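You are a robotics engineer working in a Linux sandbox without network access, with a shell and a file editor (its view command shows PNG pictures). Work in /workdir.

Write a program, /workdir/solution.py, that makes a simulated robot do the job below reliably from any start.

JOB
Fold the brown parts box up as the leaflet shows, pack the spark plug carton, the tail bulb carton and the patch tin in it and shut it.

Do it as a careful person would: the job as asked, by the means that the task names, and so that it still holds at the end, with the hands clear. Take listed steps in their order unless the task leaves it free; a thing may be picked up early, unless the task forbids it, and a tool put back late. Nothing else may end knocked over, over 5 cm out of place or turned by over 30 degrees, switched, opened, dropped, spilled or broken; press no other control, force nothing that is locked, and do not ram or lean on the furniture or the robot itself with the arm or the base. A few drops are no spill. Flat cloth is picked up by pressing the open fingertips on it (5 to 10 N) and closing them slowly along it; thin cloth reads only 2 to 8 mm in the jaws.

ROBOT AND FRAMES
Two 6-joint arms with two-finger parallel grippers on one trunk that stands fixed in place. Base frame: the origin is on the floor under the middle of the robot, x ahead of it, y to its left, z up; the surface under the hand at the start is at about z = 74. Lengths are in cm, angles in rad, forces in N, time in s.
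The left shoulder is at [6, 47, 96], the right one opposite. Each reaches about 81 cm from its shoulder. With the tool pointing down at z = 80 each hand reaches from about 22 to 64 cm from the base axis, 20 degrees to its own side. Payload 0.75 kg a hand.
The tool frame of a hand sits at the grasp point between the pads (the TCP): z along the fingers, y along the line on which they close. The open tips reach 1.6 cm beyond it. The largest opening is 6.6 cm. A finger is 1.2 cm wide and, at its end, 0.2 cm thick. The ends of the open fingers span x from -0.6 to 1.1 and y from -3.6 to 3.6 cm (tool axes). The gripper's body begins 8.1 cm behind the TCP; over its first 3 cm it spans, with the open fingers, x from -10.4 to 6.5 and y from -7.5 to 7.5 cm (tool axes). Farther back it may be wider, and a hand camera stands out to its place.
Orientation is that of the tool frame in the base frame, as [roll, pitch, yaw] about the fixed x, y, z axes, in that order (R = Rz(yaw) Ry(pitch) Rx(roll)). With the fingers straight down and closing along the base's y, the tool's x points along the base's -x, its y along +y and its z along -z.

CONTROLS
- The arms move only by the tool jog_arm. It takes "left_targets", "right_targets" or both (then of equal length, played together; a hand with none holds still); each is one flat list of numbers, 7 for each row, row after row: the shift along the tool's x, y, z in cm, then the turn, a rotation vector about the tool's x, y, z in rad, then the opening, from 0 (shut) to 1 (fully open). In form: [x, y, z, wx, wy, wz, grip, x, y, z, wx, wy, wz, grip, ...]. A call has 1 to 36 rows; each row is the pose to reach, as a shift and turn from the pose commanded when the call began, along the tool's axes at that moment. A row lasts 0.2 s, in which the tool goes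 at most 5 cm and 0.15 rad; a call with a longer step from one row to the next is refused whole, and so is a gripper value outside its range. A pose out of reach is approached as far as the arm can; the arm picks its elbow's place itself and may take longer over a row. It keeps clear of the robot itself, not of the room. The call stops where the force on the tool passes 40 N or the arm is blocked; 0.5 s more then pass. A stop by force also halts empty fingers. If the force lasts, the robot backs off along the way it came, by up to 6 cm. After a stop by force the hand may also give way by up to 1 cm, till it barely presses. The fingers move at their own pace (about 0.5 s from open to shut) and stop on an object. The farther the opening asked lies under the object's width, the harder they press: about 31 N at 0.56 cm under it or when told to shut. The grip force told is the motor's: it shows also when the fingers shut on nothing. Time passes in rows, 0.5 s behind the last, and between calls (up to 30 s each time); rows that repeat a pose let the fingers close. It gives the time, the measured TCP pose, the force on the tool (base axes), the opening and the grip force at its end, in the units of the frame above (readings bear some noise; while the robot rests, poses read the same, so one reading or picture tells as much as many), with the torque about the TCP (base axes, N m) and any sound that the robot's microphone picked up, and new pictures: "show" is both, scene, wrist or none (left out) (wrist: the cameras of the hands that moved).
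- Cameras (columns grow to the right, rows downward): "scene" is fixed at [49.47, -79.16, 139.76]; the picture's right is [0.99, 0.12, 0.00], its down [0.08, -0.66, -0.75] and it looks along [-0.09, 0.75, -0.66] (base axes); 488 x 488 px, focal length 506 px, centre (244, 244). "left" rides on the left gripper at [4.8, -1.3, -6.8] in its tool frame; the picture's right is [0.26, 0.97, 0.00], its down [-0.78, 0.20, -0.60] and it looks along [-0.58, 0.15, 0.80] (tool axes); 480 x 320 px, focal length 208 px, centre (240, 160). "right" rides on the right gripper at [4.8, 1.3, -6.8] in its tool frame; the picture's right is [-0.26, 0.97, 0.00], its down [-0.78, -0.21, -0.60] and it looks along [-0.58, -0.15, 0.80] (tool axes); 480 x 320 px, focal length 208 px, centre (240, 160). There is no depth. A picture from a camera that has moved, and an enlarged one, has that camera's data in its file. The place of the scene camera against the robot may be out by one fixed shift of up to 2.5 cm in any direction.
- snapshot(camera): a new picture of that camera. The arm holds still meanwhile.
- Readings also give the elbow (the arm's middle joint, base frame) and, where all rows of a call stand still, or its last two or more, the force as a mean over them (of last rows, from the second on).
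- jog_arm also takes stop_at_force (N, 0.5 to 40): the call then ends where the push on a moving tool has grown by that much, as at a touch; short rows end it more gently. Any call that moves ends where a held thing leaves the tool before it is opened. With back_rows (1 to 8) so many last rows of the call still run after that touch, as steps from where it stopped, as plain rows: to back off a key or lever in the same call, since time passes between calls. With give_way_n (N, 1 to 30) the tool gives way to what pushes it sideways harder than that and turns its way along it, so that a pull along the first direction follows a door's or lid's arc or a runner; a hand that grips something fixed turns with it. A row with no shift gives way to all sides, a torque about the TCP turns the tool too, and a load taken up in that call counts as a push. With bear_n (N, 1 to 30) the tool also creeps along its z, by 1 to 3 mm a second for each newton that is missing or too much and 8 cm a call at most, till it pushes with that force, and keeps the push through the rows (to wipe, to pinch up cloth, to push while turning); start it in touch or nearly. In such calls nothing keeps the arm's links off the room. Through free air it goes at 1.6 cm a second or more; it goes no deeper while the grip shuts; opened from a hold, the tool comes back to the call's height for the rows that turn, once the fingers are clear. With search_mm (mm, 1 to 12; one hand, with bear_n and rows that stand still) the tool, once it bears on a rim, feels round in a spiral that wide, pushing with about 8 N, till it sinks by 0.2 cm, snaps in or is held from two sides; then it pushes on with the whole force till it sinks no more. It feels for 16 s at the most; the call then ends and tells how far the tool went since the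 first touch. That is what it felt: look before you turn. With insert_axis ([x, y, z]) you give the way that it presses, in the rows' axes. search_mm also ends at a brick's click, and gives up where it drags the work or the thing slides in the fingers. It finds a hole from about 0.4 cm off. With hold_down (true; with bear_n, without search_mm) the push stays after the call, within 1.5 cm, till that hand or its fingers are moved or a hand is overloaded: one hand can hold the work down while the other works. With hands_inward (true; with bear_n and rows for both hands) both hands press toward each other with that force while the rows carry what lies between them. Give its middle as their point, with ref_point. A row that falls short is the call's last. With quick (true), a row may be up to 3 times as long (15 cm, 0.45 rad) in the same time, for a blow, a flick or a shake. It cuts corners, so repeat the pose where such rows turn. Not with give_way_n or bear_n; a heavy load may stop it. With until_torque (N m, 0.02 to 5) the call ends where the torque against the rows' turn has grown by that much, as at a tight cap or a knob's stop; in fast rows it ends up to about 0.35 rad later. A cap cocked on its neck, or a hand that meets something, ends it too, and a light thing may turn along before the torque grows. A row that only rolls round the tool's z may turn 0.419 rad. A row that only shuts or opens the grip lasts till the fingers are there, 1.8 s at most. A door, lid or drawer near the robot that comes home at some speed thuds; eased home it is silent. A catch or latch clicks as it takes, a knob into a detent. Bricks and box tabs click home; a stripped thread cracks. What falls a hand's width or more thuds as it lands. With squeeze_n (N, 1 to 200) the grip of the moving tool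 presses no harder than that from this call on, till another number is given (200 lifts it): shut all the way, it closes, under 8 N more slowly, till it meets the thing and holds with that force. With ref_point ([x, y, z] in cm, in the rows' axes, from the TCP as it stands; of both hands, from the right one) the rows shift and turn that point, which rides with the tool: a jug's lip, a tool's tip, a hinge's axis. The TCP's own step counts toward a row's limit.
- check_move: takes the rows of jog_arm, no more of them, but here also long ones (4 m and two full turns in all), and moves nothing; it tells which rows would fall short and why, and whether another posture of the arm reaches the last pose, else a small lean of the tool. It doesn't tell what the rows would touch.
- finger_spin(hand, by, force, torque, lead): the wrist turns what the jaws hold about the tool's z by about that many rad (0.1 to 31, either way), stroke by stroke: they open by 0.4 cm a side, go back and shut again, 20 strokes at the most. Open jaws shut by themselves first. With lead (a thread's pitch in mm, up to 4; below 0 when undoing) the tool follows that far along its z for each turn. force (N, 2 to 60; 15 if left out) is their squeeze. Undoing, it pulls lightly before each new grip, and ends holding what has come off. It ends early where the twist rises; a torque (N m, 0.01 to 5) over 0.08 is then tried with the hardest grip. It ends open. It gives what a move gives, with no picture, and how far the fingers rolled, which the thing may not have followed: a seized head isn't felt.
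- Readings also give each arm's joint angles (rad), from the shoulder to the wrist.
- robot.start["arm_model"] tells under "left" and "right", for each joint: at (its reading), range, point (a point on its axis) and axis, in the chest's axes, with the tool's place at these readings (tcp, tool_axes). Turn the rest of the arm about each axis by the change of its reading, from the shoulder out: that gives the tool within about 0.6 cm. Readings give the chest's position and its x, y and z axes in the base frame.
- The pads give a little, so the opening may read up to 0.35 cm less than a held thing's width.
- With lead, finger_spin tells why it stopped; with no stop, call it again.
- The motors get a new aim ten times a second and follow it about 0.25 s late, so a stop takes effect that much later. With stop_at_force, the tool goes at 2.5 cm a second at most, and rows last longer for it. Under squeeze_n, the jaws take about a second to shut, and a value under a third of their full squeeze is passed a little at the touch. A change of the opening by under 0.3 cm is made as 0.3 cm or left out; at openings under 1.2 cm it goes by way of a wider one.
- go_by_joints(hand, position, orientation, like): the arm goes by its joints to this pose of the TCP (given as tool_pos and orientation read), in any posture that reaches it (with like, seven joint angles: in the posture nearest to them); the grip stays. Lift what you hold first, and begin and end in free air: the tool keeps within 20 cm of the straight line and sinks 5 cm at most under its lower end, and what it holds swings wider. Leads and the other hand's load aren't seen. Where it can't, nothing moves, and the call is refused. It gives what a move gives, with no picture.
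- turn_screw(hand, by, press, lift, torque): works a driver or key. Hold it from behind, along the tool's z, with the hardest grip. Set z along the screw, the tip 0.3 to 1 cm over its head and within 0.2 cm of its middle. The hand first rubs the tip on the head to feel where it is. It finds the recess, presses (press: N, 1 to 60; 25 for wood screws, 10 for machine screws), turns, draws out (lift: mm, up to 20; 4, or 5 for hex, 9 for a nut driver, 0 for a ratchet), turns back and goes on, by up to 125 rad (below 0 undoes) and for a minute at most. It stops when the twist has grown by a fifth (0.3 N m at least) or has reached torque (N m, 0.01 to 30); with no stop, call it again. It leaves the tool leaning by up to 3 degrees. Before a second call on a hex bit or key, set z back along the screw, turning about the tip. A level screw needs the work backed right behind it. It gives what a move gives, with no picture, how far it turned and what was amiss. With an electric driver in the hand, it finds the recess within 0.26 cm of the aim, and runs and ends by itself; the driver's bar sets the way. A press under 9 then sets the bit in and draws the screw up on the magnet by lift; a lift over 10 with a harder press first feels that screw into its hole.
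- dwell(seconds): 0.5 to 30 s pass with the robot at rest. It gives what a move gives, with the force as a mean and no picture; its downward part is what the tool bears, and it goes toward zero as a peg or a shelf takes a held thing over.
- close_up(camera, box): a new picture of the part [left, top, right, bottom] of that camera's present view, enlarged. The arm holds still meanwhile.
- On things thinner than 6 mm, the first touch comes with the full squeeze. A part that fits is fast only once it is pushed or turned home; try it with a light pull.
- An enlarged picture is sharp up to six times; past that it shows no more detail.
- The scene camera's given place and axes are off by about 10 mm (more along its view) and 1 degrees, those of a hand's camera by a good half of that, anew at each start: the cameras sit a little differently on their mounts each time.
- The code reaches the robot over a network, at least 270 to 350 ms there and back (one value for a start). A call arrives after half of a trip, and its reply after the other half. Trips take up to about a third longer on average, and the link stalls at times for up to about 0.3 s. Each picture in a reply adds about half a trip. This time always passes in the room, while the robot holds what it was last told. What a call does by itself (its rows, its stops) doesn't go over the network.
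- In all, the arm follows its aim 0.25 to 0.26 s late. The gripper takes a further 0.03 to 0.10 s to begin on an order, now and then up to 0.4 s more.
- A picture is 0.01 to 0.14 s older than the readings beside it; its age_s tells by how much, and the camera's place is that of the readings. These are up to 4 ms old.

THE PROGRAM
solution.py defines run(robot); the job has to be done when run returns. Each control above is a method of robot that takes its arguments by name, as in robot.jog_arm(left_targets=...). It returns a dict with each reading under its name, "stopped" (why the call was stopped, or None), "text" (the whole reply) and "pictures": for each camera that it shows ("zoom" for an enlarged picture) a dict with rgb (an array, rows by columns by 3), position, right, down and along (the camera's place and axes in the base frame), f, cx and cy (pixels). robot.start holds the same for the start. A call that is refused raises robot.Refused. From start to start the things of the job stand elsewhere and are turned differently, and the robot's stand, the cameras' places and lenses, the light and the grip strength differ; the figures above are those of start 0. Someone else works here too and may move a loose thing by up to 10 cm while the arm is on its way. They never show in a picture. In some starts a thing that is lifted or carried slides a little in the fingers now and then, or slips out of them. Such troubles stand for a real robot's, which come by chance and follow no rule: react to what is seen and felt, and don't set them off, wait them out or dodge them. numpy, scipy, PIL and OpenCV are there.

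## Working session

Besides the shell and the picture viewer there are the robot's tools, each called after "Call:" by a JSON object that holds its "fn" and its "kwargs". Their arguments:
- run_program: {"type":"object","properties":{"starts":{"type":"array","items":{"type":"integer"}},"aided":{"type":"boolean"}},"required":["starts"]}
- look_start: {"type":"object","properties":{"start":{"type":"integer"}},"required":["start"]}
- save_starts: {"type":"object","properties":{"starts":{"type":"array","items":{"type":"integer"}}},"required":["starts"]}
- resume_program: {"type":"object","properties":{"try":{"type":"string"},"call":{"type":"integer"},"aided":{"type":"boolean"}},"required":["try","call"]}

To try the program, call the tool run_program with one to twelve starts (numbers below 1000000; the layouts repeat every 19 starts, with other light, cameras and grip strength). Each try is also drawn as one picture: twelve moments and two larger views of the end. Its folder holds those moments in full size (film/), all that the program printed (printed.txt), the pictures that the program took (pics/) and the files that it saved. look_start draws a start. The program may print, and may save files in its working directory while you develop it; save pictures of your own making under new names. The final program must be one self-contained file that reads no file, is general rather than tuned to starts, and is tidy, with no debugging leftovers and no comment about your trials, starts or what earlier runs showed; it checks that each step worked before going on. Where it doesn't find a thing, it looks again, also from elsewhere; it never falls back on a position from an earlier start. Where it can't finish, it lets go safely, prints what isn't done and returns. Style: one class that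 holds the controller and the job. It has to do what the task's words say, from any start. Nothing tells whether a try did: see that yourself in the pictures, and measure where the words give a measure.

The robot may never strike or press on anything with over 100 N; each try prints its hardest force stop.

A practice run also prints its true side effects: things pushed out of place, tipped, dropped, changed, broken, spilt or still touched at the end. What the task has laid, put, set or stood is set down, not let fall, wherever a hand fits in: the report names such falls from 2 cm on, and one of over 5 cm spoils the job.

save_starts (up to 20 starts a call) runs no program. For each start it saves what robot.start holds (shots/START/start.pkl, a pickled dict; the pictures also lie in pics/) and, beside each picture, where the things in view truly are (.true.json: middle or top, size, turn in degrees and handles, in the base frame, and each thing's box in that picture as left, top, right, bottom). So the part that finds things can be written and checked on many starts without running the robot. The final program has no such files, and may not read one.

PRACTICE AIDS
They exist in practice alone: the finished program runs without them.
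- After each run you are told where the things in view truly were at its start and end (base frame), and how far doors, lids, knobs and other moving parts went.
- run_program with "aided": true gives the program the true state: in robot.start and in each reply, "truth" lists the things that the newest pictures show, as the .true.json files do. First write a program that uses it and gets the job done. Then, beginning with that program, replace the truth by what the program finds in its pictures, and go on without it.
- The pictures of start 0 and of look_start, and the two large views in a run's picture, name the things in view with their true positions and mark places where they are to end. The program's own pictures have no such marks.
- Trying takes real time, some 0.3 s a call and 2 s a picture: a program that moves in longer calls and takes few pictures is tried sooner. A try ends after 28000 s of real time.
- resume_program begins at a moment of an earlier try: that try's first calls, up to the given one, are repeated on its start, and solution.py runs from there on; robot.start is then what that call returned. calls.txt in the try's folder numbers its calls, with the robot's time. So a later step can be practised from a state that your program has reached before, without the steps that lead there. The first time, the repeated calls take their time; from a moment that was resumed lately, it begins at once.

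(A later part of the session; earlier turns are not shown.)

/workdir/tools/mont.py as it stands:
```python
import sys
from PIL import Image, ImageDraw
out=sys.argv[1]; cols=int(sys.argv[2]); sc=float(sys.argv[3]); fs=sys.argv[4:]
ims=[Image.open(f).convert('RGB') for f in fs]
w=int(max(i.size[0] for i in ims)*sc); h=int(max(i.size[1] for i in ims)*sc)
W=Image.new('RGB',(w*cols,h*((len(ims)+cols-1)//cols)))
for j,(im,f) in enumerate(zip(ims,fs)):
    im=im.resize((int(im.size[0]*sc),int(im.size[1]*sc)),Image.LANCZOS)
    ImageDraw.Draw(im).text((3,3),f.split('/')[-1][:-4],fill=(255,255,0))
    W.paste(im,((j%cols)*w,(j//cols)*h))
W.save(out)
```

Call:
{"fn": "run_program", "kwargs": {"starts": [38,39,40,43,44,46,48,49,50,52,54,55], "aided": true}}

```text
start 38: the program ran to its end; ended at 2031 s after 824 calls; force stops 0; side effects: none; picture: runs/092_start38/film.png
truly, at the start (base frame, cm): brown parts box middle [41.0, 0.4, 74.1], turned 140.0 degrees; spark plug carton middle [34.9, 30.4, 75.2], turned -156.0 degrees; brown parts box inside top [40.9, 0.3, 74.3], turned 140.0 degrees; tail bulb carton middle [50.9, 29.5, 75.3], turned -24.0 degrees; patch tin middle [48.5, -41.1, 75.0], turned -18.0 degrees; brown parts box lid middle [28.2, -14.9, 74.1], turned to -0.0 degrees (shut 90.0, open 0.0); brown parts box back wall middle [34.4, -7.4, 74.1], turned to -0.0 degrees (shut 90.0, open 0.0); brown parts box left lid wing middle [36.6, -22.2, 74.1], turned to 0.0 degrees (shut 90.0, open 0.0); brown parts box left back ear middle [43.9, -15.2, 74.1], turned to 0.0 degrees (shut 90.0, open 0.0); brown parts box lid flap middle [22.3, -22.0, 74.1], turned to 0.0 degrees (shut 90.0, open 0.0); brown parts box right lid wing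 middle [19.5, -8.0, 74.1], turned to 0.0 degrees (shut 90.0, open 0.0); brown parts box right back ear middle [25.1, 0.4, 74.1], turned to 0.0 degrees (shut 90.0, open 0.0); brown parts box right side middle [31.6, 8.3, 74.1], turned to 0.0 degrees (shut 90.0, open 0.0); brown parts box left side middle [50.4, -7.4, 74.1], turned to 0.0 degrees (shut 90.0, open 0.0); brown parts box right front ear middle [38.1, 16.1, 74.1], turned to -0.0 degrees (shut 90.0, open 0.0); brown parts box front wall middle [47.5, 8.3, 74.1], turned to -0.0 degrees (shut 90.0, open 0.0)
truly, at the end (base frame, cm): brown parts box middle [41.2, 1.0, 74.1], turned 179.0 degrees
truly, parts that move: brown parts box lid turns from 90 (shut) to 0 (open) degrees: -0 at the start, -0.9 to 94.1 on the way, 94.1 at the end; brown parts box back wall turns from 90 (shut) to 0 (open) degrees: -0 at the start, -4.1 to 90.5 on the way, 87.6 at the end; brown parts box left lid wing turns from 90 (shut) to 0 (open) degrees: 0 at the start, 0 to 159.1 on the way, 93.7 at the end; brown parts box left back ear turns from 90 (shut) to 0 (open) degrees: 0 at the start, -34.9 to 147.5 on the way, 89.5 at the end; brown parts box lid flap turns from 90 (shut) to 0 (open) degrees: 0 at the start, 0 to 108.7 on the way, 85.7 at the end; brown parts box right lid wing turns from 90 (shut) to 0 (open) degrees: 0 at the start, 0 to 156.6 on the way, 91.3 at the end; brown parts box right back ear turns from 90 (shut) to 0 (open) degrees: 0 at the start, -27.9 to 151.4 on the way, 89.5 at the end; brown parts box right side turns from 90 (shut) to 0 (open) degrees: 0 at the start, 0 to 146.8 on the way, 89.8 at the end
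38 calibrate; 70 clear_table; 342 fold_sides; 415 fold_ears; 502 fold_front; 651 fold_lid_flaps; 688 raise_back; 766 pack; 822 shut; END back=88? lid=94? flap=86? nw=91? fw=94? box(41.2,1.0,179)t0

start 39: the program ran to its end; ended at 2062 s after 833 calls; force stops 0; side effects: none; picture: runs/092_start39/film.png
truly, at the start (base frame, cm): brown parts box middle [41.2, -0.1, 74.1], turned 144.0 degrees; spark plug carton middle [30.3, 32.7, 75.2], turned -140.0 degrees; brown parts box inside top [41.1, -0.2, 74.3], turned 144.0 degrees; tail bulb carton middle [44.2, 29.4, 75.3], turned 157.0 degrees; patch tin middle [42.1, -42.8, 75.0], turned -33.0 degrees; brown parts box right front ear middle [37.5, 15.4, 74.1], turned to -0.0 degrees (shut 90.0, open 0.0); brown parts box right side middle [31.4, 7.2, 74.1], turned to 0.0 degrees (shut 90.0, open 0.0); brown parts box wall top middle [49.0, 10.5, 74.1], turned to -0.0 degrees (shut 90.0, open 0.0); brown parts box inner wall middle [50.7, 12.8, 74.1], turned to -0.0 degrees (shut 90.0, open 0.0); brown parts box front wall middle [47.3, 8.2, 74.1], turned to -0.0 degrees (shut 90.0, open 0.0); brown parts box right lid wing middle [20.2, -9.8, 74.1], turned to 0.0 degrees (shut 90.0, open 0.0); brown parts box lid middle [29.4, -16.1, 74.1], turned to -0.0 degrees (shut 90.0, open 0.0); brown parts box back wall middle [35.2, -8.3, 74.1], turned to -0.0 degrees (shut 90.0, open 0.0); brown parts box right back ear middle [25.4, -1.0, 74.1], turned to 0.0 degrees (shut 90.0, open 0.0); brown parts box lid flap middle [23.9, -23.6, 74.1], turned to 0.0 degrees (shut 90.0, open 0.0); brown parts box left lid wing middle [38.2, -23.0, 74.1], turned to 0.0 degrees (shut 90.0, open 0.0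)
truly, at the end (base frame, cm): 
truly, parts that move: brown parts box right front ear turns from 90 (shut) to 0 (open) degrees: -0 at the start, -40.1 to 151.7 on the way, 89.6 at the end; brown parts box right side turns from 90 (shut) to 0 (open) degrees: 0 at the start, 0 to 149.5 on the way, 89.8 at the end; brown parts box wall top turns from 90 (shut) to 0 (open) degrees: -0 at the start, -0.1 to 97.4 on the way, 81.1 at the end; brown parts box inner wall turns from 90 (shut) to 0 (open) degrees: -0 at the start, -0.8 to 108.7 on the way, 98 at the end; brown parts box front wall turns from 90 (shut) to 0 (open) degrees: -0 at the start, -1.2 to 90.6 on the way, 89.5 at the end; brown parts box right lid wing turns from 90 (shut) to 0 (open) degrees: 0 at the start, 0 to 154.6 on the way, 90.5 at the end; brown parts box lid turns from 90 (shut) to 0 (open) degrees: -0 at the start, -0.6 to 92 on the way, 92 at the end; brown parts box back wall turns from 90 (shut) to 0 (open) degrees: -0 at the start, -1.8 to 90.5 on the way, 89.7 at the end
46 calibrate; 77 clear_table; 363 fold_sides; 449 fold_ears; 516 fold_front; 662 fold_lid_flaps; 699 raise_back; 775 pack; 831 shut; END back=90? lid=92? flap=88? nw=90? fw=95? box(40.7,-0.4,179)t0

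start 40: the program ran to its end; ended at 1992 s after 796 calls; force stops 1, the hardest at 40 N; side effects: none; picture: runs/092_start40/film.png
truly, at the start (base frame, cm): brown parts box middle [46.4, 1.6, 74.1], turned 13.0 degrees; spark plug carton middle [28.2, 33.7, 75.2], turned 90.0 degrees; brown parts box inside top [46.3, 1.7, 74.3], turned 13.0 degrees; tail bulb carton middle [45.5, 43.5, 75.3], turned -152.0 degrees; patch tin middle [27.2, -21.5, 75.0], turned 177.0 degrees; brown parts box lid flap middle [39.8, 30.0, 74.1], turned to 0.0 degrees (shut 90.0, open 0.0); brown parts box right lid wing middle [52.7, 23.8, 74.1], turned to 0.0 degrees (shut 90.0, open 0.0); brown parts box left front ear middle [36.8, -11.2, 74.1], turned to -0.0 degrees (shut 90.0, open 0.0); brown parts box left side middle [34.5, -1.2, 74.1], turned to 0.0 degrees (shut 90.0, open 0.0); brown parts box lid middle [41.9, 21.0, 74.1], turned to 0.0 degrees (shut 90.0, open 0.0); brown parts box front wall middle [48.7, -8.4, 74.1], turned to -0.0 degrees (shut 90.0, open 0.0); brown parts box wall top middle [49.4, -11.2, 74.1], turned to -0.0 degrees (shut 90.0, open 0.0); brown parts box left back ear middle [32.2, 8.7, 74.1], turned to 0.0 degrees (shut 90.0, open 0.0); brown parts box inner wall middle [50.0, -14.0, 74.1], turned to -0.0 degrees (shut 90.0, open 0.0); brown parts box left lid wing middle [30.9, 18.7, 74.1], turned to 0.0 degrees (shut 90.0, open 0.0); brown parts box right back ear middle [56.0, 14.2, 74.1], turned to 0.0 degrees (shut 90.0, open 0.0)
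truly, at the end (base frame, cm): brown parts box middle [40.9, -0.6, 74.1], turned 0.0 degrees
truly, parts that move: brown parts box lid flap turns from 90 (shut) to 0 (open) degrees: 0 at the start, 0 to 110.6 on the way, 89.3 at the end; brown parts box right lid wing turns from 90 (shut) to 0 (open) degrees: 0 at the start, 0 to 159.6 on the way, 93.9 at the end; brown parts box left front ear turns from 90 (shut) to 0 (open) degrees: -0 at the start, -33.6 to 151 on the way, 89.6 at the end; brown parts box left side turns from 90 (shut) to 0 (open) degrees: 0 at the start, 0 to 148.1 on the way, 89.7 at the end; brown parts box lid turns from 90 (shut) to 0 (open) degrees: 0 at the start, -0.5 to 90.8 on the way, 90.8 at the end; brown parts box front wall turns from 90 (shut) to 0 (open) degrees: -0 at the start, -1 to 90.5 on the way, 89.5 at the end; brown parts box wall top turns from 90 (shut) to 0 (open) degrees: -0 at the start, -0.1 to 97.1 on the way, 80.2 at the end; brown parts box left back ear turns from 90 (shut) to 0 (open) degrees: 0 at the start, -33.6 to 151.2 on the way, 89.6 at the end
41 calibrate; 78 clear_table; 242 WITHDRAW the hand was stopped; 307 fold_sides; 393 fold_ears; 472 fold_front; 623 fold_lid_flaps; 661 raise_back; 738 pack; 794 shut; END back=90? lid=91? flap=89? nw=93? fw=94? box(40.9,0.6,180)t0

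start 43: the program ran to its end; ended at 1734 s after 691 calls; force stops 0; side effects: none; picture: runs/092_start43/film.png
truly, at the start (base frame, cm): brown parts box middle [44.8, 17.2, 74.1], turned 150.0 degrees; spark plug carton middle [29.0, 36.6, 75.2], turned -131.0 degrees; brown parts box inside top [44.7, 17.0, 74.3], turned 150.0 degrees; tail bulb carton middle [54.2, 43.1, 75.3], turned -140.0 degrees; patch tin middle [48.5, -29.6, 75.0], turned -14.0 degrees; brown parts box right front ear middle [39.4, 32.1, 74.1], turned to -0.0 degrees (shut 90.0, open 0.0); brown parts box inner wall middle [52.8, 31.0, 74.1], turned to -0.0 degrees (shut 90.0, open 0.0); brown parts box wall top middle [51.4, 28.5, 74.1], turned to -0.0 degrees (shut 90.0, open 0.0); brown parts box front wall middle [49.9, 26.0, 74.1], turned to -0.0 degrees (shut 90.0, open 0.0); brown parts box lid middle [34.9, -0.1, 74.1], turned to 0.0 degrees (shut 90.0, open 0.0); brown parts box lid flap middle [30.2, -8.1, 74.1], turned to 0.0 degrees (shut 90.0, open 0.0); brown parts box right lid wing middle [25.0, 5.2, 74.1], turned to 0.0 degrees (shut 90.0, open 0.0); brown parts box right side middle [34.2, 23.3, 74.1], turned to 0.0 degrees (shut 90.0, open 0.0); brown parts box back wall middle [39.7, 8.3, 74.1], turned to -0.0 degrees (shut 90.0, open 0.0); brown parts box right back ear middle [29.2, 14.5, 74.1], turned to 0.0 degrees (shut 90.0, open 0.0); brown parts box left lid wing middle [44.4, -5.9, 74.1], turned to 0.0 degrees (shut 90.0, open 0.0)
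truly, at the end (base frame, cm): brown parts box wall top middle [40.8, 8.0, 79.3], turned to 81.1 degrees (shut 90.0, open 0.0)
truly, parts that move: brown parts box right front ear turns from 90 (shut) to 0 (open) degrees: -0 at the start, -39.4 to 151.8 on the way, 89.6 at the end; brown parts box inner wall turns from 90 (shut) to 0 (open) degrees: -0 at the start, -1.1 to 108.2 on the way, 98 at the end; brown parts box wall top turns from 90 (shut) to 0 (open) degrees: -0 at the start, -0.1 to 97.3 on the way, 81.1 at the end; brown parts box front wall turns from 90 (shut) to 0 (open) degrees: -0 at the start, -0.9 to 90.6 on the way, 89.5 at the end; brown parts box lid turns from 90 (shut) to 0 (open) degrees: 0 at the start, -1 to 91.5 on the way, 91.5 at the end; brown parts box lid flap turns from 90 (shut) to 0 (open) degrees: 0 at the start, 0 to 110.3 on the way, 88.8 at the end; brown parts box right lid wing turns from 90 (shut) to 0 (open) degrees: 0 at the start, 0 to 155.1 on the way, 90.7 at the end; brown parts box right side turns from 90 (shut) to 0 (open) degrees: 0 at the start, 0 to 149.6 on the way, 90 at the end
38 calibrate; 77 clear_table; 266 fold_sides; 332 fold_ears; 388 fold_front; 519 fold_lid_flaps; 556 raise_back; 632 pack; 689 shut; END back=90? lid=92? flap=89? nw=91? fw=90? box(40.9,0.7,180)t0

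start 44: the program ran to its end; ended at 1935 s after 807 calls; force stops 0; side effects: none; picture: runs/092_start44/film.png
truly, at the start (base frame, cm): brown parts box middle [47.3, 9.0, 74.1], turned 149.0 degrees; spark plug carton middle [37.5, 33.4, 75.2], turned 68.0 degrees; brown parts box inside top [47.2, 8.8, 74.3], turned 149.0 degrees; tail bulb carton middle [57.8, 36.0, 75.3], turned 88.0 degrees; patch tin middle [50.1, -28.6, 75.0], turned -137.0 degrees; brown parts box lid middle [37.2, -8.2, 74.1], turned to 0.0 degrees (shut 90.0, open 0.0); brown parts box lid flap middle [32.5, -16.2, 74.1], turned to 0.0 degrees (shut 90.0, open 0.0); brown parts box right lid wing middle [27.4, -2.8, 74.1], turned to 0.0 degrees (shut 90.0, open 0.0); brown parts box back wall middle [42.1, 0.2, 74.1], turned to -0.0 degrees (shut 90.0, open 0.0); brown parts box left lid wing middle [46.6, -14.1, 74.1], turned to 0.0 degrees (shut 90.0, open 0.0); brown parts box right front ear middle [42.0, 24.0, 74.1], turned to -0.0 degrees (shut 90.0, open 0.0); brown parts box right back ear middle [31.6, 6.4, 74.1], turned to 0.0 degrees (shut 90.0, open 0.0); brown parts box right side middle [36.8, 15.2, 74.1], turned to 0.0 degrees (shut 90.0, open 0.0); brown parts box left back ear middle [52.7, -6.0, 74.1], turned to 0.0 degrees (shut 90.0, open 0.0); brown parts box wall top middle [54.0, 20.3, 74.1], turned to -0.0 degrees (shut 90.0, open 0.0); brown parts box front wall middle [52.5, 17.8, 74.1], turned to -0.0 degrees (shut 90.0, open 0.0)
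truly, at the end (base frame, cm): brown parts box middle [40.2, 0.8, 74.1], turned -179.0 degrees; brown parts box right back ear middle [33.5, -6.6, 76.7], turned to 89.6 degrees (shut 90.0, open 0.0)
truly, parts that move: brown parts box lid turns from 90 (shut) to 0 (open) degrees: 0 at the start, -1 to 92.4 on the way, 92.4 at the end; brown parts box lid flap turns from 90 (shut) to 0 (open) degrees: 0 at the start, 0 to 109.8 on the way, 87.8 at the end; brown parts box right lid wing turns from 90 (shut) to 0 (open) degrees: 0 at the start, 0 to 163.7 on the way, 95.9 at the end; brown parts box back wall turns from 90 (shut) to 0 (open) degrees: -0 at the start, -2.5 to 90.5 on the way, 90 at the end; brown parts box left lid wing turns from 90 (shut) to 0 (open) degrees: 0 at the start, 0 to 159.6 on the way, 94.4 at the end; brown parts box right front ear turns from 90 (shut) to 0 (open) degrees: -0 at the start, -37 to 151.6 on the way, 89.6 at the end; brown parts box right back ear turns from 90 (shut) to 0 (open) degrees: 0 at the start, -36.9 to 152.2 on the way, 89.6 at the end; brown parts box right side turns from 90 (shut) to 0 (open) degrees: 0 at the start, 0 to 148.9 on the way, 89.9 at the end
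38 calibrate; 105 clear_table; 353 fold_sides; 425 fold_ears; 503 fold_front; 625 fold_lid_flaps; 653 raise_back; 749 pack; 805 shut; END back=90? lid=92? flap=88? nw=96? fw=94? box(40.2,0.8,181)t0

start 46: the program ran to its end; ended at 1750 s after 682 calls; force stops 0; side effects: none; picture: runs/092_start46/film.png
truly, at the start (base frame, cm): brown parts box middle [41.2, -2.0, 74.1], turned -157.0 degrees; spark plug carton middle [38.1, 38.7, 75.2], turned 15.0 degrees; brown parts box inside top [41.3, -2.2, 74.3], turned -157.0 degrees; tail bulb carton middle [47.7, 28.5, 75.3], turned -175.0 degrees; patch tin middle [49.1, -41.9, 75.0], turned 65.0 degrees; brown parts box right side middle [29.9, -6.8, 74.1], turned to 0.0 degrees (shut 90.0, open 0.0); brown parts box right back ear middle [33.9, -16.1, 74.1], turned to 0.0 degrees (shut 90.0, open 0.0); brown parts box back wall middle [45.1, -11.5, 74.1], turned to -0.0 degrees (shut 90.0, open 0.0); brown parts box right front ear middle [26.0, 2.7, 74.1], turned to -0.0 degrees (shut 90.0, open 0.0); brown parts box front wall middle [37.2, 7.4, 74.1], turned to -0.0 degrees (shut 90.0, open 0.0); brown parts box right lid wing middle [38.7, -25.0, 74.1], turned to 0.0 degrees (shut 90.0, open 0.0); brown parts box wall top middle [36.1, 10.1, 74.1], turned to -0.0 degrees (shut 90.0, open 0.0); brown parts box inner wall middle [35.0, 12.7, 74.1], turned to -0.0 degrees (shut 90.0, open 0.0); brown parts box lid middle [48.9, -20.4, 74.1], turned to 0.0 degrees (shut 90.0, open 0.0); brown parts box left side middle [52.5, 2.7, 74.1], turned to 0.0 degrees (shut 90.0, open 0.0); brown parts box left back ear middle [56.4, -6.7, 74.1], turned to 0.0 degrees (shut 90.0, open 0.0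)
truly, at the end (base frame, cm): brown parts box middle [40.6, 0.6, 74.1], turned -179.0 degrees
truly, parts that move: brown parts box right side turns from 90 (shut) to 0 (open) degrees: 0 at the start, 0 to 147.3 on the way, 89.9 at the end; brown parts box right back ear turns from 90 (shut) to 0 (open) degrees: 0 at the start, -29.9 to 151.9 on the way, 89.5 at the end; brown parts box back wall turns from 90 (shut) to 0 (open) degrees: -0 at the start, -1.1 to 90.5 on the way, 87.5 at the end; brown parts box right front ear turns from 90 (shut) to 0 (open) degrees: -0 at the start, -30 to 151.5 on the way, 89.6 at the end; brown parts box front wall turns from 90 (shut) to 0 (open) degrees: -0 at the start, -2 to 90.5 on the way, 89.5 at the end; brown parts box right lid wing turns from 90 (shut) to 0 (open) degrees: 0 at the start, 0 to 154.9 on the way, 90.7 at the end; brown parts box wall top turns from 90 (shut) to 0 (open) degrees: -0 at the start, -0 to 97.4 on the way, 85.3 at the end; brown parts box inner wall turns from 90 (shut) to 0 (open) degrees: -0 at the start, -0.2 to 108.3 on the way, 93.9 at the end
38 calibrate; 66 clear_table; 250 fold_sides; 319 fold_ears; 383 fold_front; 503 fold_lid_flaps; 540 raise_back; 627 pack; 680 shut; END back=88? lid=92? flap=87? nw=91? fw=92? box(40.6,0.6,181)t0

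start 48: the program ran to its end; ended at 1959 s after 797 calls; force stops 0; side effects: none; picture: runs/092_start48/film.png
truly, at the start (base frame, cm): brown parts box middle [44.5, -3.0, 74.1], turned 15.0 degrees; spark plug carton middle [59.0, 29.3, 75.2], turned 5.0 degrees; brown parts box inside top [44.4, -2.9, 74.3], turned 15.0 degrees; tail bulb carton middle [40.6, 37.1, 75.3], turned -39.0 degrees; patch tin middle [52.8, -35.8, 75.0], turned 39.0 degrees; brown parts box left front ear middle [35.4, -16.1, 74.1], turned to -0.0 degrees (shut 90.0, open 0.0); brown parts box left side middle [32.7, -6.2, 74.1], turned to 0.0 degrees (shut 90.0, open 0.0); brown parts box left lid wing middle [28.4, 13.6, 74.1], turned to 0.0 degrees (shut 90.0, open 0.0); brown parts box lid middle [39.2, 16.2, 74.1], turned to 0.0 degrees (shut 90.0, open 0.0); brown parts box left back ear middle [30.0, 3.6, 74.1], turned to 0.0 degrees (shut 90.0, open 0.0); brown parts box lid flap middle [36.8, 25.1, 74.1], turned to 0.0 degrees (shut 90.0, open 0.0); brown parts box back wall middle [41.8, 6.9, 74.1], turned to -0.0 degrees (shut 90.0, open 0.0); brown parts box front wall middle [47.1, -12.9, 74.1], turned to -0.0 degrees (shut 90.0, open 0.0); brown parts box wall top middle [47.9, -15.7, 74.1], turned to -0.0 degrees (shut 90.0, open 0.0); brown parts box inner wall middle [48.7, -18.4, 74.1], turned to -0.0 degrees (shut 90.0, open 0.0); brown parts box right lid wing middle [49.9, 19.4, 74.1], turned to 0.0 degrees (shut 90.0, open 0.0)
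truly, at the end (base frame, cm): 
truly, parts that move: brown parts box left front ear turns from 90 (shut) to 0 (open) degrees: -0 at the start, -57.7 to 151.8 on the way, 89.6 at the end; brown parts box left side turns from 90 (shut) to 0 (open) degrees: 0 at the start, 0 to 154.6 on the way, 89.5 at the end; brown parts box left lid wing turns from 90 (shut) to 0 (open) degrees: 0 at the start, 0 to 159.3 on the way, 92.8 at the end; brown parts box lid turns from 90 (shut) to 0 (open) degrees: 0 at the start, -1.5 to 92.3 on the way, 92.3 at the end; brown parts box left back ear turns from 90 (shut) to 0 (open) degrees: 0 at the start, -57.6 to 151.1 on the way, 89.6 at the end; brown parts box lid flap turns from 90 (shut) to 0 (open) degrees: 0 at the start, 0 to 111.3 on the way, 87.9 at the end; brown parts box back wall turns from 90 (shut) to 0 (open) degrees: -0 at the start, -2.4 to 90.5 on the way, 90.1 at the end; brown parts box front wall turns from 90 (shut) to 0 (open) degrees: -0 at the start, -1.5 to 90.6 on the way, 89.5 at the end
45 WITHDRAW the box was moved while it was being measured; 99 calibrate; 143 clear_table; 348 fold_sides; 431 fold_ears; 486 fold_front; 608 fold_lid_flaps; 646 raise_back; 741 pack; 795 shut; END back=90? lid=92? flap=88? nw=93? fw=88? box(41.1,0.1,179)t0

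start 49: the program ran to its end; ended at 1713 s after 683 calls; force stops 0; side effects: none; picture: runs/092_start49/film.png
truly, at the start (base frame, cm): brown parts box middle [44.5, 6.3, 74.1], turned 180.0 degrees; spark plug carton middle [37.9, 43.3, 75.2], turned -113.0 degrees; brown parts box inside top [44.5, 6.1, 74.3], turned 180.0 degrees; tail bulb carton middle [64.9, 19.1, 75.3], turned 61.0 degrees; patch tin middle [54.6, -40.4, 75.0], turned -101.0 degrees; brown parts box right front ear middle [32.3, 16.6, 74.1], turned to -0.0 degrees (shut 90.0, open 0.0); brown parts box inner wall middle [44.6, 22.3, 74.1], turned to -0.0 degrees (shut 90.0, open 0.0); brown parts box wall top middle [44.6, 19.4, 74.1], turned to -0.0 degrees (shut 90.0, open 0.0); brown parts box front wall middle [44.5, 16.5, 74.1], turned to -0.0 degrees (shut 90.0, open 0.0); brown parts box right back ear middle [32.2, -3.8, 74.1], turned to 0.0 degrees (shut 90.0, open 0.0); brown parts box right lid wing middle [33.2, -13.9, 74.1], turned to 0.0 degrees (shut 90.0, open 0.0); brown parts box right side middle [32.3, 6.4, 74.1], turned to 0.0 degrees (shut 90.0, open 0.0); brown parts box back wall middle [44.4, -3.9, 74.1], turned to -0.0 degrees (shut 90.0, open 0.0); brown parts box lid middle [44.3, -13.6, 74.1], turned to 0.0 degrees (shut 90.0, open 0.0); brown parts box left front ear middle [56.7, 16.5, 74.1], turned to -0.0 degrees (shut 90.0, open 0.0); brown parts box lid flap middle [44.3, -22.9, 74.1], turned to 0.0 degrees (shut 90.0, open 0.0)
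truly, at the end (base frame, cm): 
truly, parts that move: brown parts box right front ear turns from 90 (shut) to 0 (open) degrees: -0 at the start, -36.3 to 151.3 on the way, 89.6 at the end; brown parts box inner wall turns from 90 (shut) to 0 (open) degrees: -0 at the start, -1 to 108.3 on the way, 98.7 at the end; brown parts box wall top turns from 90 (shut) to 0 (open) degrees: -0 at the start, -0.1 to 97.7 on the way, 80.4 at the end; brown parts box front wall turns from 90 (shut) to 0 (open) degrees: -0 at the start, -2.6 to 90.6 on the way, 89.5 at the end; brown parts box right back ear turns from 90 (shut) to 0 (open) degrees: 0 at the start, -36.3 to 150.6 on the way, 89.7 at the end; brown parts box right lid wing turns from 90 (shut) to 0 (open) degrees: 0 at the start, 0 to 152.9 on the way, 88.6 at the end; brown parts box right side turns from 90 (shut) to 0 (open) degrees: 0 at the start, 0 to 149.2 on the way, 89.9 at the end; brown parts box back wall turns from 90 (shut) to 0 (open) degrees: -0 at the start, -1.9 to 90.5 on the way, 90.1 at the end
40 calibrate; 58 clear_table; 236 fold_sides; 303 fold_ears; 368 fold_front; 502 fold_lid_flaps; 539 raise_back; 629 pack; 681 shut; END back=90? lid=92? flap=88? nw=89? fw=94? box(42.0,1.1,181)t0

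start 50: the program ran to its end; ended at 2074 s after 816 calls; force stops 0; side effects: none; picture: runs/092_start50/film.png
truly, at the start (base frame, cm): brown parts box middle [41.5, -5.8, 74.1], turned 8.0 degrees; spark plug carton middle [27.4, 33.5, 75.2], turned -8.0 degrees; brown parts box inside top [41.5, -5.7, 74.3], turned 8.0 degrees; tail bulb carton middle [54.2, 29.2, 75.3], turned 81.0 degrees; patch tin middle [33.5, -41.6, 75.0], turned 3.0 degrees; brown parts box left side middle [29.4, -7.5, 74.1], turned to 0.0 degrees (shut 90.0, open 0.0); brown parts box left front ear middle [30.8, -17.6, 74.1], turned to -0.0 degrees (shut 90.0, open 0.0); brown parts box front wall middle [42.9, -16.0, 74.1], turned to -0.0 degrees (shut 90.0, open 0.0); brown parts box left back ear middle [28.1, 2.6, 74.1], turned to 0.0 degrees (shut 90.0, open 0.0); brown parts box wall top middle [43.3, -18.8, 74.1], turned to -0.0 degrees (shut 90.0, open 0.0); brown parts box back wall middle [40.1, 4.3, 74.1], turned to -0.0 degrees (shut 90.0, open 0.0); brown parts box inner wall middle [43.7, -21.6, 74.1], turned to -0.0 degrees (shut 90.0, open 0.0); brown parts box lid flap middle [37.6, 23.1, 74.1], turned to 0.0 degrees (shut 90.0, open 0.0); brown parts box lid middle [38.8, 13.9, 74.1], turned to 0.0 degrees (shut 90.0, open 0.0); brown parts box right side middle [53.6, -4.2, 74.1], turned to 0.0 degrees (shut 90.0, open 0.0); brown parts box left lid wing middle [27.7, 12.7, 74.1], turned to 0.0 degrees (shut 90.0, open 0.0)
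truly, at the end (base frame, cm): brown parts box middle [40.9, -0.3, 74.1], turned 1.0 degrees; brown parts box left back ear middle [34.0, 7.0, 76.7], turned to 89.5 degrees (shut 90.0, open 0.0)
truly, parts that move: brown parts box left side turns from 90 (shut) to 0 (open) degrees: 0 at the start, 0 to 147.5 on the way, 89.8 at the end; brown parts box left front ear turns from 90 (shut) to 0 (open) degrees: -0 at the start, -30.7 to 151.5 on the way, 89.6 at the end; brown parts box front wall turns from 90 (shut) to 0 (open) degrees: -0 at the start, -2 to 90.5 on the way, 89.5 at the end; brown parts box left back ear turns from 90 (shut) to 0 (open) degrees: 0 at the start, -30.6 to 151.1 on the way, 89.5 at the end; brown parts box wall top turns from 90 (shut) to 0 (open) degrees: -0 at the start, -0.1 to 97.3 on the way, 80.8 at the end; brown parts box back wall turns from 90 (shut) to 0 (open) degrees: -0 at the start, -2 to 90.5 on the way, 87.7 at the end; brown parts box inner wall turns from 90 (shut) to 0 (open) degrees: -0 at the start, -1.4 to 109.1 on the way, 98.3 at the end; brown parts box lid flap turns from 90 (shut) to 0 (open) degrees: 0 at the start, 0 to 109.3 on the way, 85.7 at the end
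36 calibrate; 86 clear_table; 345 fold_sides; 428 fold_ears; 511 fold_front; 651 fold_lid_flaps; 686 raise_back; 759 pack; 814 shut; END back=88? lid=94? flap=86? nw=97? fw=93? box(40.9,0.3,179)t0

start 52: the program ran to its end; ended at 1804 s after 710 calls; force stops 0; side effects: none; picture: runs/092_start52/film.png
truly, at the start (base frame, cm): brown parts box middle [40.9, -0.2, 74.1], turned 28.0 degrees; spark plug carton middle [39.9, 37.3, 75.2], turned -7.0 degrees; brown parts box inside top [40.8, -0.1, 74.3], turned 28.0 degrees; tail bulb carton middle [51.5, 30.6, 75.3], turned -46.0 degrees; patch tin middle [48.3, -29.0, 75.0], turned 89.0 degrees; brown parts box left side middle [30.1, -5.9, 74.1], turned to 0.0 degrees (shut 90.0, open 0.0); brown parts box left front ear middle [34.8, -15.0, 74.1], turned to -0.0 degrees (shut 90.0, open 0.0); brown parts box right lid wing middle [41.3, 22.9, 74.1], turned to 0.0 degrees (shut 90.0, open 0.0); brown parts box lid middle [31.6, 17.4, 74.1], turned to -0.0 degrees (shut 90.0, open 0.0); brown parts box front wall middle [45.6, -9.3, 74.1], turned to -0.0 degrees (shut 90.0, open 0.0); brown parts box lid flap middle [27.3, 25.6, 74.1], turned to 0.0 degrees (shut 90.0, open 0.0); brown parts box wall top middle [47.0, -11.8, 74.1], turned to -0.0 degrees (shut 90.0, open 0.0); brown parts box left back ear middle [25.4, 3.1, 74.1], turned to 0.0 degrees (shut 90.0, open 0.0); brown parts box inner wall middle [48.3, -14.3, 74.1], turned to -0.0 degrees (shut 90.0, open 0.0); brown parts box back wall middle [36.1, 8.8, 74.1], turned to -0.0 degrees (shut 90.0, open 0.0); brown parts box right back ear middle [47.0, 14.5, 74.1], turned to 0.0 degrees (shut 90.0, open 0.0)
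truly, at the end (base frame, cm): brown parts box left back ear middle [34.5, 6.6, 76.7], turned to 89.7 degrees (shut 90.0, open 0.0)
truly, parts that move: brown parts box left side turns from 90 (shut) to 0 (open) degrees: 0 at the start, 0 to 145 on the way, 89.4 at the end; brown parts box left front ear turns from 90 (shut) to 0 (open) degrees: -0 at the start, -24.3 to 150.9 on the way, 89.6 at the end; brown parts box right lid wing turns from 90 (shut) to 0 (open) degrees: 0 at the start, 0 to 154.7 on the way, 90.5 at the end; brown parts box lid turns from 90 (shut) to 0 (open) degrees: -0 at the start, -0.6 to 91.8 on the way, 91.8 at the end; brown parts box front wall turns from 90 (shut) to 0 (open) degrees: -0 at the start, -2.6 to 90.6 on the way, 89.5 at the end; brown parts box lid flap turns from 90 (shut) to 0 (open) degrees: 0 at the start, 0 to 113.1 on the way, 88.5 at the end; brown parts box wall top turns from 90 (shut) to 0 (open) degrees: -0 at the start, -0 to 98 on the way, 82.1 at the end; brown parts box left back ear turns from 90 (shut) to 0 (open) degrees: 0 at the start, -24.2 to 151.3 on the way, 89.7 at the end
38 calibrate; 84 clear_table; 290 fold_sides; 371 fold_ears; 417 fold_front; 534 fold_lid_flaps; 572 raise_back; 651 pack; 708 shut; END back=90? lid=92? flap=88? nw=92? fw=90? box(41.2,0.9,181)t0

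start 54: the program ran to its end; ended at 423 s after 210 calls; force stops 0; side effects: none; picture: runs/092_start54/film.png
truly, at the start (base frame, cm): brown parts box middle [44.5, 13.0, 74.1], turned 140.0 degrees; spark plug carton middle [65.5, 31.8, 75.2], turned -155.0 degrees; brown parts box inside top [44.4, 12.9, 74.3], turned 140.0 degrees; tail bulb carton middle [61.4, 39.3, 75.3], turned -46.0 degrees; patch tin middle [58.2, -23.3, 75.0], turned 128.0 degrees; brown parts box lid middle [31.8, -2.3, 74.1], turned to -0.0 degrees (shut 90.0, open 0.0); brown parts box left lid wing middle [40.2, -9.7, 74.1], turned to 0.0 degrees (shut 90.0, open 0.0); brown parts box right front ear middle [41.6, 28.7, 74.1], turned to -0.0 degrees (shut 90.0, open 0.0); brown parts box back wall middle [38.0, 5.1, 74.1], turned to -0.0 degrees (shut 90.0, open 0.0); brown parts box lid flap middle [25.9, -9.5, 74.1], turned to 0.0 degrees (shut 90.0, open 0.0); brown parts box right side middle [35.1, 20.8, 74.1], turned to 0.0 degrees (shut 90.0, open 0.0); brown parts box left back ear middle [47.4, -2.6, 74.1], turned to 0.0 degrees (shut 90.0, open 0.0); brown parts box front wall middle [51.0, 20.9, 74.1], turned to -0.0 degrees (shut 90.0, open 0.0); brown parts box wall top middle [52.8, 23.1, 74.1], turned to -0.0 degrees (shut 90.0, open 0.0); brown parts box inner wall middle [54.7, 25.3, 74.1], turned to -0.0 degrees (shut 90.0, open 0.0); brown parts box left side middle [53.9, 5.2, 74.1], turned to -0.0 degrees (shut 90.0, open 0.0)
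truly, at the end (base frame, cm): brown parts box middle [44.5, 13.0, 74.1], turned 140.0 degrees; spark plug carton middle [65.5, 31.8, 75.2], turned -155.0 degrees; brown parts box inside top [44.4, 12.9, 74.3], turned 140.0 degrees; tail bulb carton middle [61.4, 39.3, 75.3], turned -46.0 degrees; patch tin middle [58.2, -23.3, 75.0], turned 128.0 degrees; brown parts box right front ear middle [41.6, 28.7, 74.1], turned to -0.0 degrees (shut 90.0, open 0.0); brown parts box right side middle [35.1, 20.8, 74.1], turned to 0.0 degrees (shut 90.0, open 0.0); brown parts box right back ear middle [28.6, 12.9, 74.1], turned to 0.0 degrees (shut 90.0, open 0.0); brown parts box wall top middle [52.8, 23.1, 74.1], turned to -0.0 degrees (shut 90.0, open 0.0); brown parts box inner wall middle [54.7, 25.3, 74.1], turned to -0.0 degrees (shut 90.0, open 0.0); brown parts box front wall middle [51.0, 20.9, 74.1], turned to -0.0 degrees (shut 90.0, open 0.0); brown parts box lid flap middle [25.9, -9.5, 74.1], turned to 0.0 degrees (shut 90.0, open 0.0)
truly, parts that move: brown parts box lid turns from 90 (shut) to 0 (open) degrees: -0 at the start, -0 to -0 on the way, -0 at the end; brown parts box left lid wing turns from 90 (shut) to 0 (open) degrees: 0 at the start, 0 to 0 on the way, 0 at the end; brown parts box right front ear turns from 90 (shut) to 0 (open) degrees: -0 at the start, -0 to -0 on the way, -0 at the end; brown parts box back wall turns from 90 (shut) to 0 (open) degrees: -0 at the start, -0 to -0 on the way, -0 at the end; brown parts box lid flap turns from 90 (shut) to 0 (open) degrees: 0 at the start, 0 to 0 on the way, 0 at the end; brown parts box right side turns from 90 (shut) to 0 (open) degrees: 0 at the start, 0 to 0 on the way, 0 at the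 end; brown parts box left back ear turns from 90 (shut) to 0 (open) degrees: 0 at the start, 0 to 0 on the way, 0 at the end; brown parts box front wall turns from 90 (shut) to 0 (open) degrees: -0 at the start, -0 to -0 on the way, -0 at the end
33 WITHDRAW a hand's camera does not make out the flat box; 68 WITHDRAW a hand's camera does not make out the flat box; 103 WITHDRAW a hand's camera does not make out the flat box; 138 WITHDRAW a hand's camera does not make out the flat box; 173 WITHDRAW a hand's camera does not make out the flat box; 208 WITHDRAW a hand's camera does not make out the flat box; 209 FAILED calibrate a hand's camera does not make out the flat box  box(44.5,13.0,140)t0

start 55: the program ran to its end; ended at 1958 s after 784 calls; force stops 0; side effects: none; picture: runs/092_start55/film.png
truly, at the start (base frame, cm): brown parts box middle [39.6, 4.1, 74.1], turned -160.0 degrees; spark plug carton middle [32.5, 31.2, 75.2], turned 96.0 degrees; brown parts box inside top [39.6, 4.0, 74.3], turned -160.0 degrees; tail bulb carton middle [46.8, 35.1, 75.3], turned -47.0 degrees; patch tin middle [33.7, -30.9, 75.0], turned 126.0 degrees; brown parts box right back ear middle [31.5, -9.5, 74.1], turned to 0.0 degrees (shut 90.0, open 0.0); brown parts box right side middle [28.1, 0.1, 74.1], turned to 0.0 degrees (shut 90.0, open 0.0); brown parts box right lid wing middle [35.8, -18.7, 74.1], turned to 0.0 degrees (shut 90.0, open 0.0); brown parts box back wall middle [43.0, -5.5, 74.1], turned to -0.0 degrees (shut 90.0, open 0.0); brown parts box right front ear middle [24.7, 9.7, 74.1], turned to -0.0 degrees (shut 90.0, open 0.0); brown parts box lid middle [46.2, -14.6, 74.1], turned to 0.0 degrees (shut 90.0, open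 0.0); brown parts box front wall middle [36.2, 13.8, 74.1], turned to -0.0 degrees (shut 90.0, open 0.0); brown parts box inner wall middle [34.3, 19.2, 74.1], turned to -0.0 degrees (shut 90.0, open 0.0); brown parts box wall top middle [35.2, 16.5, 74.1], turned to -0.0 degrees (shut 90.0, open 0.0); brown parts box lid flap middle [49.3, -23.4, 74.1], turned to 0.0 degrees (shut 90.0, open 0.0); brown parts box left back ear middle [54.5, -1.4, 74.1], turned to 0.0 degrees (shut 90.0, open 0.0)
truly, at the end (base frame, cm): brown parts box middle [40.6, 0.9, 74.1], turned -180.0 degrees; brown parts box right front ear middle [33.8, 8.2, 76.7], turned to 89.6 degrees (shut 90.0, open 0.0)
truly, parts that move: brown parts box right back ear turns from 90 (shut) to 0 (open) degrees: 0 at the start, -36.2 to 150.7 on the way, 89.5 at the end; brown parts box right side turns from 90 (shut) to 0 (open) degrees: 0 at the start, 0 to 148.5 on the way, 89.8 at the end; brown parts box right lid wing turns from 90 (shut) to 0 (open) degrees: 0 at the start, 0 to 162 on the way, 95.1 at the end; brown parts box back wall turns from 90 (shut) to 0 (open) degrees: -0 at the start, -1.6 to 90.5 on the way, 87.7 at the end; brown parts box right front ear turns from 90 (shut) to 0 (open) degrees: -0 at the start, -36.2 to 151.5 on the way, 89.6 at the end; brown parts box lid turns from 90 (shut) to 0 (open) degrees: 0 at the start, -0.7 to 94.1 on the way, 94.1 at the end; brown parts box front wall turns from 90 (shut) to 0 (open) degrees: -0 at the start, -3.1 to 90.5 on the way, 89.5 at the end; brown parts box inner wall turns from 90 (shut) to 0 (open) degrees: -0 at the start, -1.1 to 106.5 on the way, 98.5 at the end
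36 calibrate; 82 clear_table; 331 fold_sides; 413 fold_ears; 488 fold_front; 607 fold_lid_flaps; 646 raise_back; 725 pack; 782 shut; END back=88? lid=94? flap=86? nw=95? fw=95? box(40.6,0.9,180)t0
```

```bash
cd /workdir; head -8 runs/092_start54/log.txt | cut -c1-200; ls runs/092_start54/pics | grep png | head -26 | tr '\n' ' '; python3 tools/mont.py /tmp/o1.png 4 0.6 $(ls runs/092_start54/pics/*.png | sed -n '4,19p')
```

```text
  0 ==  calibrate t=0
  4 look () moved 0.6 pose [ 42.6  10.9 140.3] err [-1.95 -2.09  0.32] share 0.92 [113] 
 33 WITHDRAW  box(44.5,13.0,140)t0
Traceback (most recent call last):
  File "solution.py", line 1465, in attempt
  File "solution.py", line 785, in calibrate
<run_path>.Miss: a hand's camera does not make out the flat box

000_left.png 000_right.png 000_scene.png 002_scene.png 003_zoom.png 004_zoom.png 005_zoom.png 008_left.png 010_left.png 013_left.png 016_left.png 018_left.png 021_left.png 023_left.png 026_left.png 028_left.png 031_left.png 034_left.png 036_left.png 039_left.png 041_left.png 044_zoom.png 046_scene.png 047_zoom.png 048_zoom.png 049_zoom.png 
```

View /tmp/o1.png

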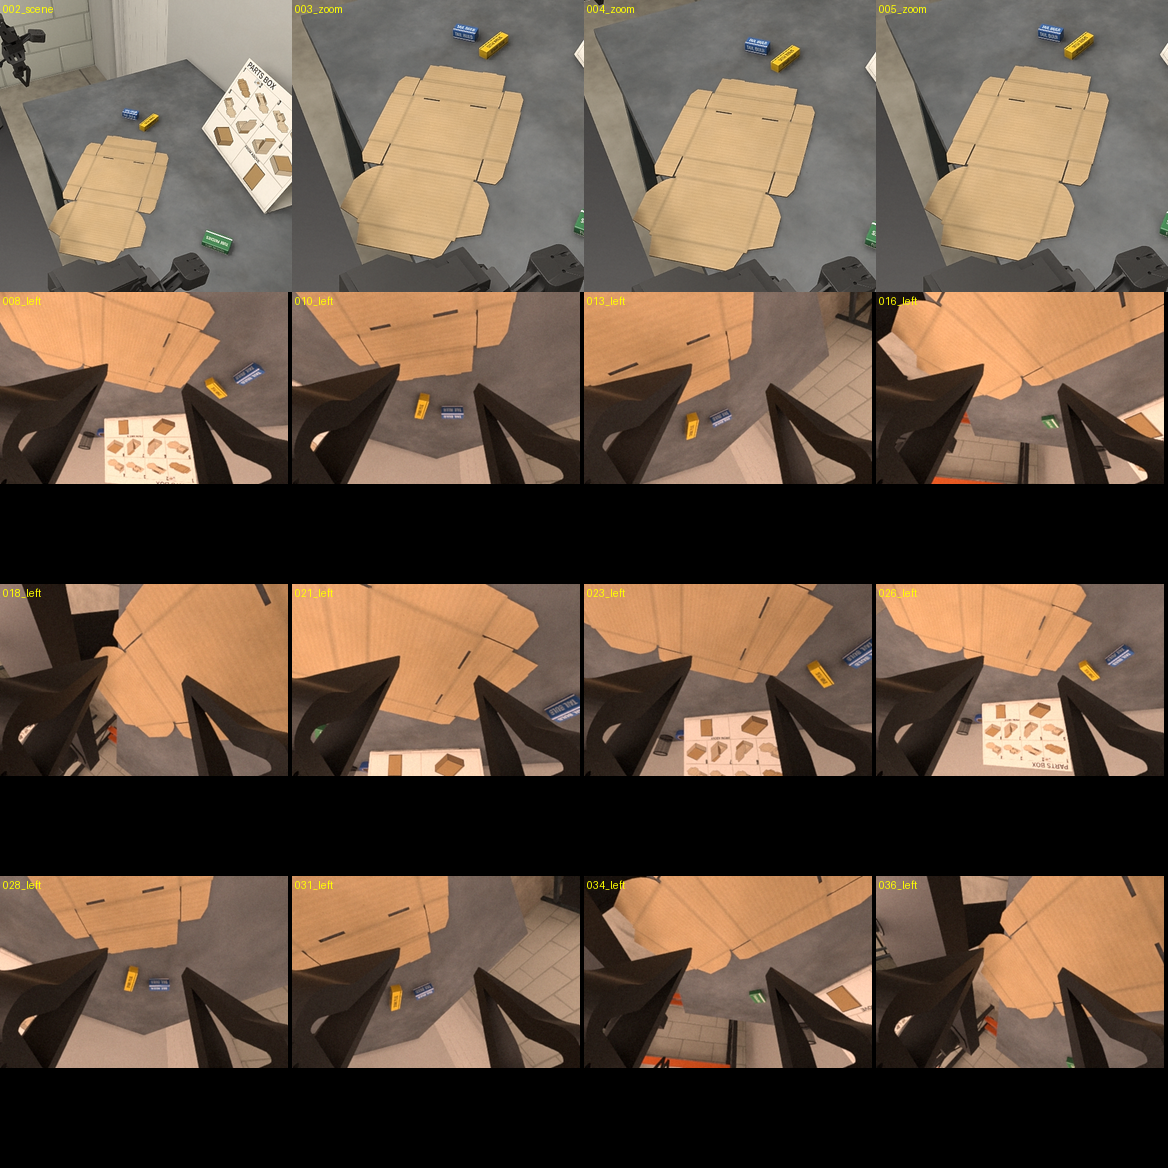

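Call:
{"fn": "save_starts", "kwargs": {"starts": [38,39,40,43,44,46,48,49,50,52,54,55]}}

```text
shots/38: start.pkl, pics/000_scene.true.json, pics/000_right.true.json, pics/000_left.true.json
shots/39: start.pkl, pics/000_scene.true.json, pics/000_right.true.json, pics/000_left.true.json
shots/40: start.pkl, pics/000_scene.true.json, pics/000_right.true.json, pics/000_left.true.json
shots/43: start.pkl, pics/000_scene.true.json, pics/000_right.true.json, pics/000_left.true.json
shots/44: start.pkl, pics/000_scene.true.json, pics/000_right.true.json, pics/000_left.true.json
shots/46: start.pkl, pics/000_scene.true.json, pics/000_right.true.json, pics/000_left.true.json
shots/48: start.pkl, pics/000_scene.true.json, pics/000_right.true.json, pics/000_left.true.json
shots/49: start.pkl, pics/000_scene.true.json, pics/000_right.true.json, pics/000_left.true.json
shots/50: start.pkl, pics/000_scene.true.json, pics/000_right.true.json, pics/000_left.true.json
shots/52: start.pkl, pics/000_scene.true.json, pics/000_right.true.json, pics/000_left.true.json
shots/54: start.pkl, pics/000_scene.true.json, pics/000_right.true.json, pics/000_left.true.json
shots/55: start.pkl, pics/000_scene.true.json, pics/000_right.true.json, pics/000_left.true.json
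```

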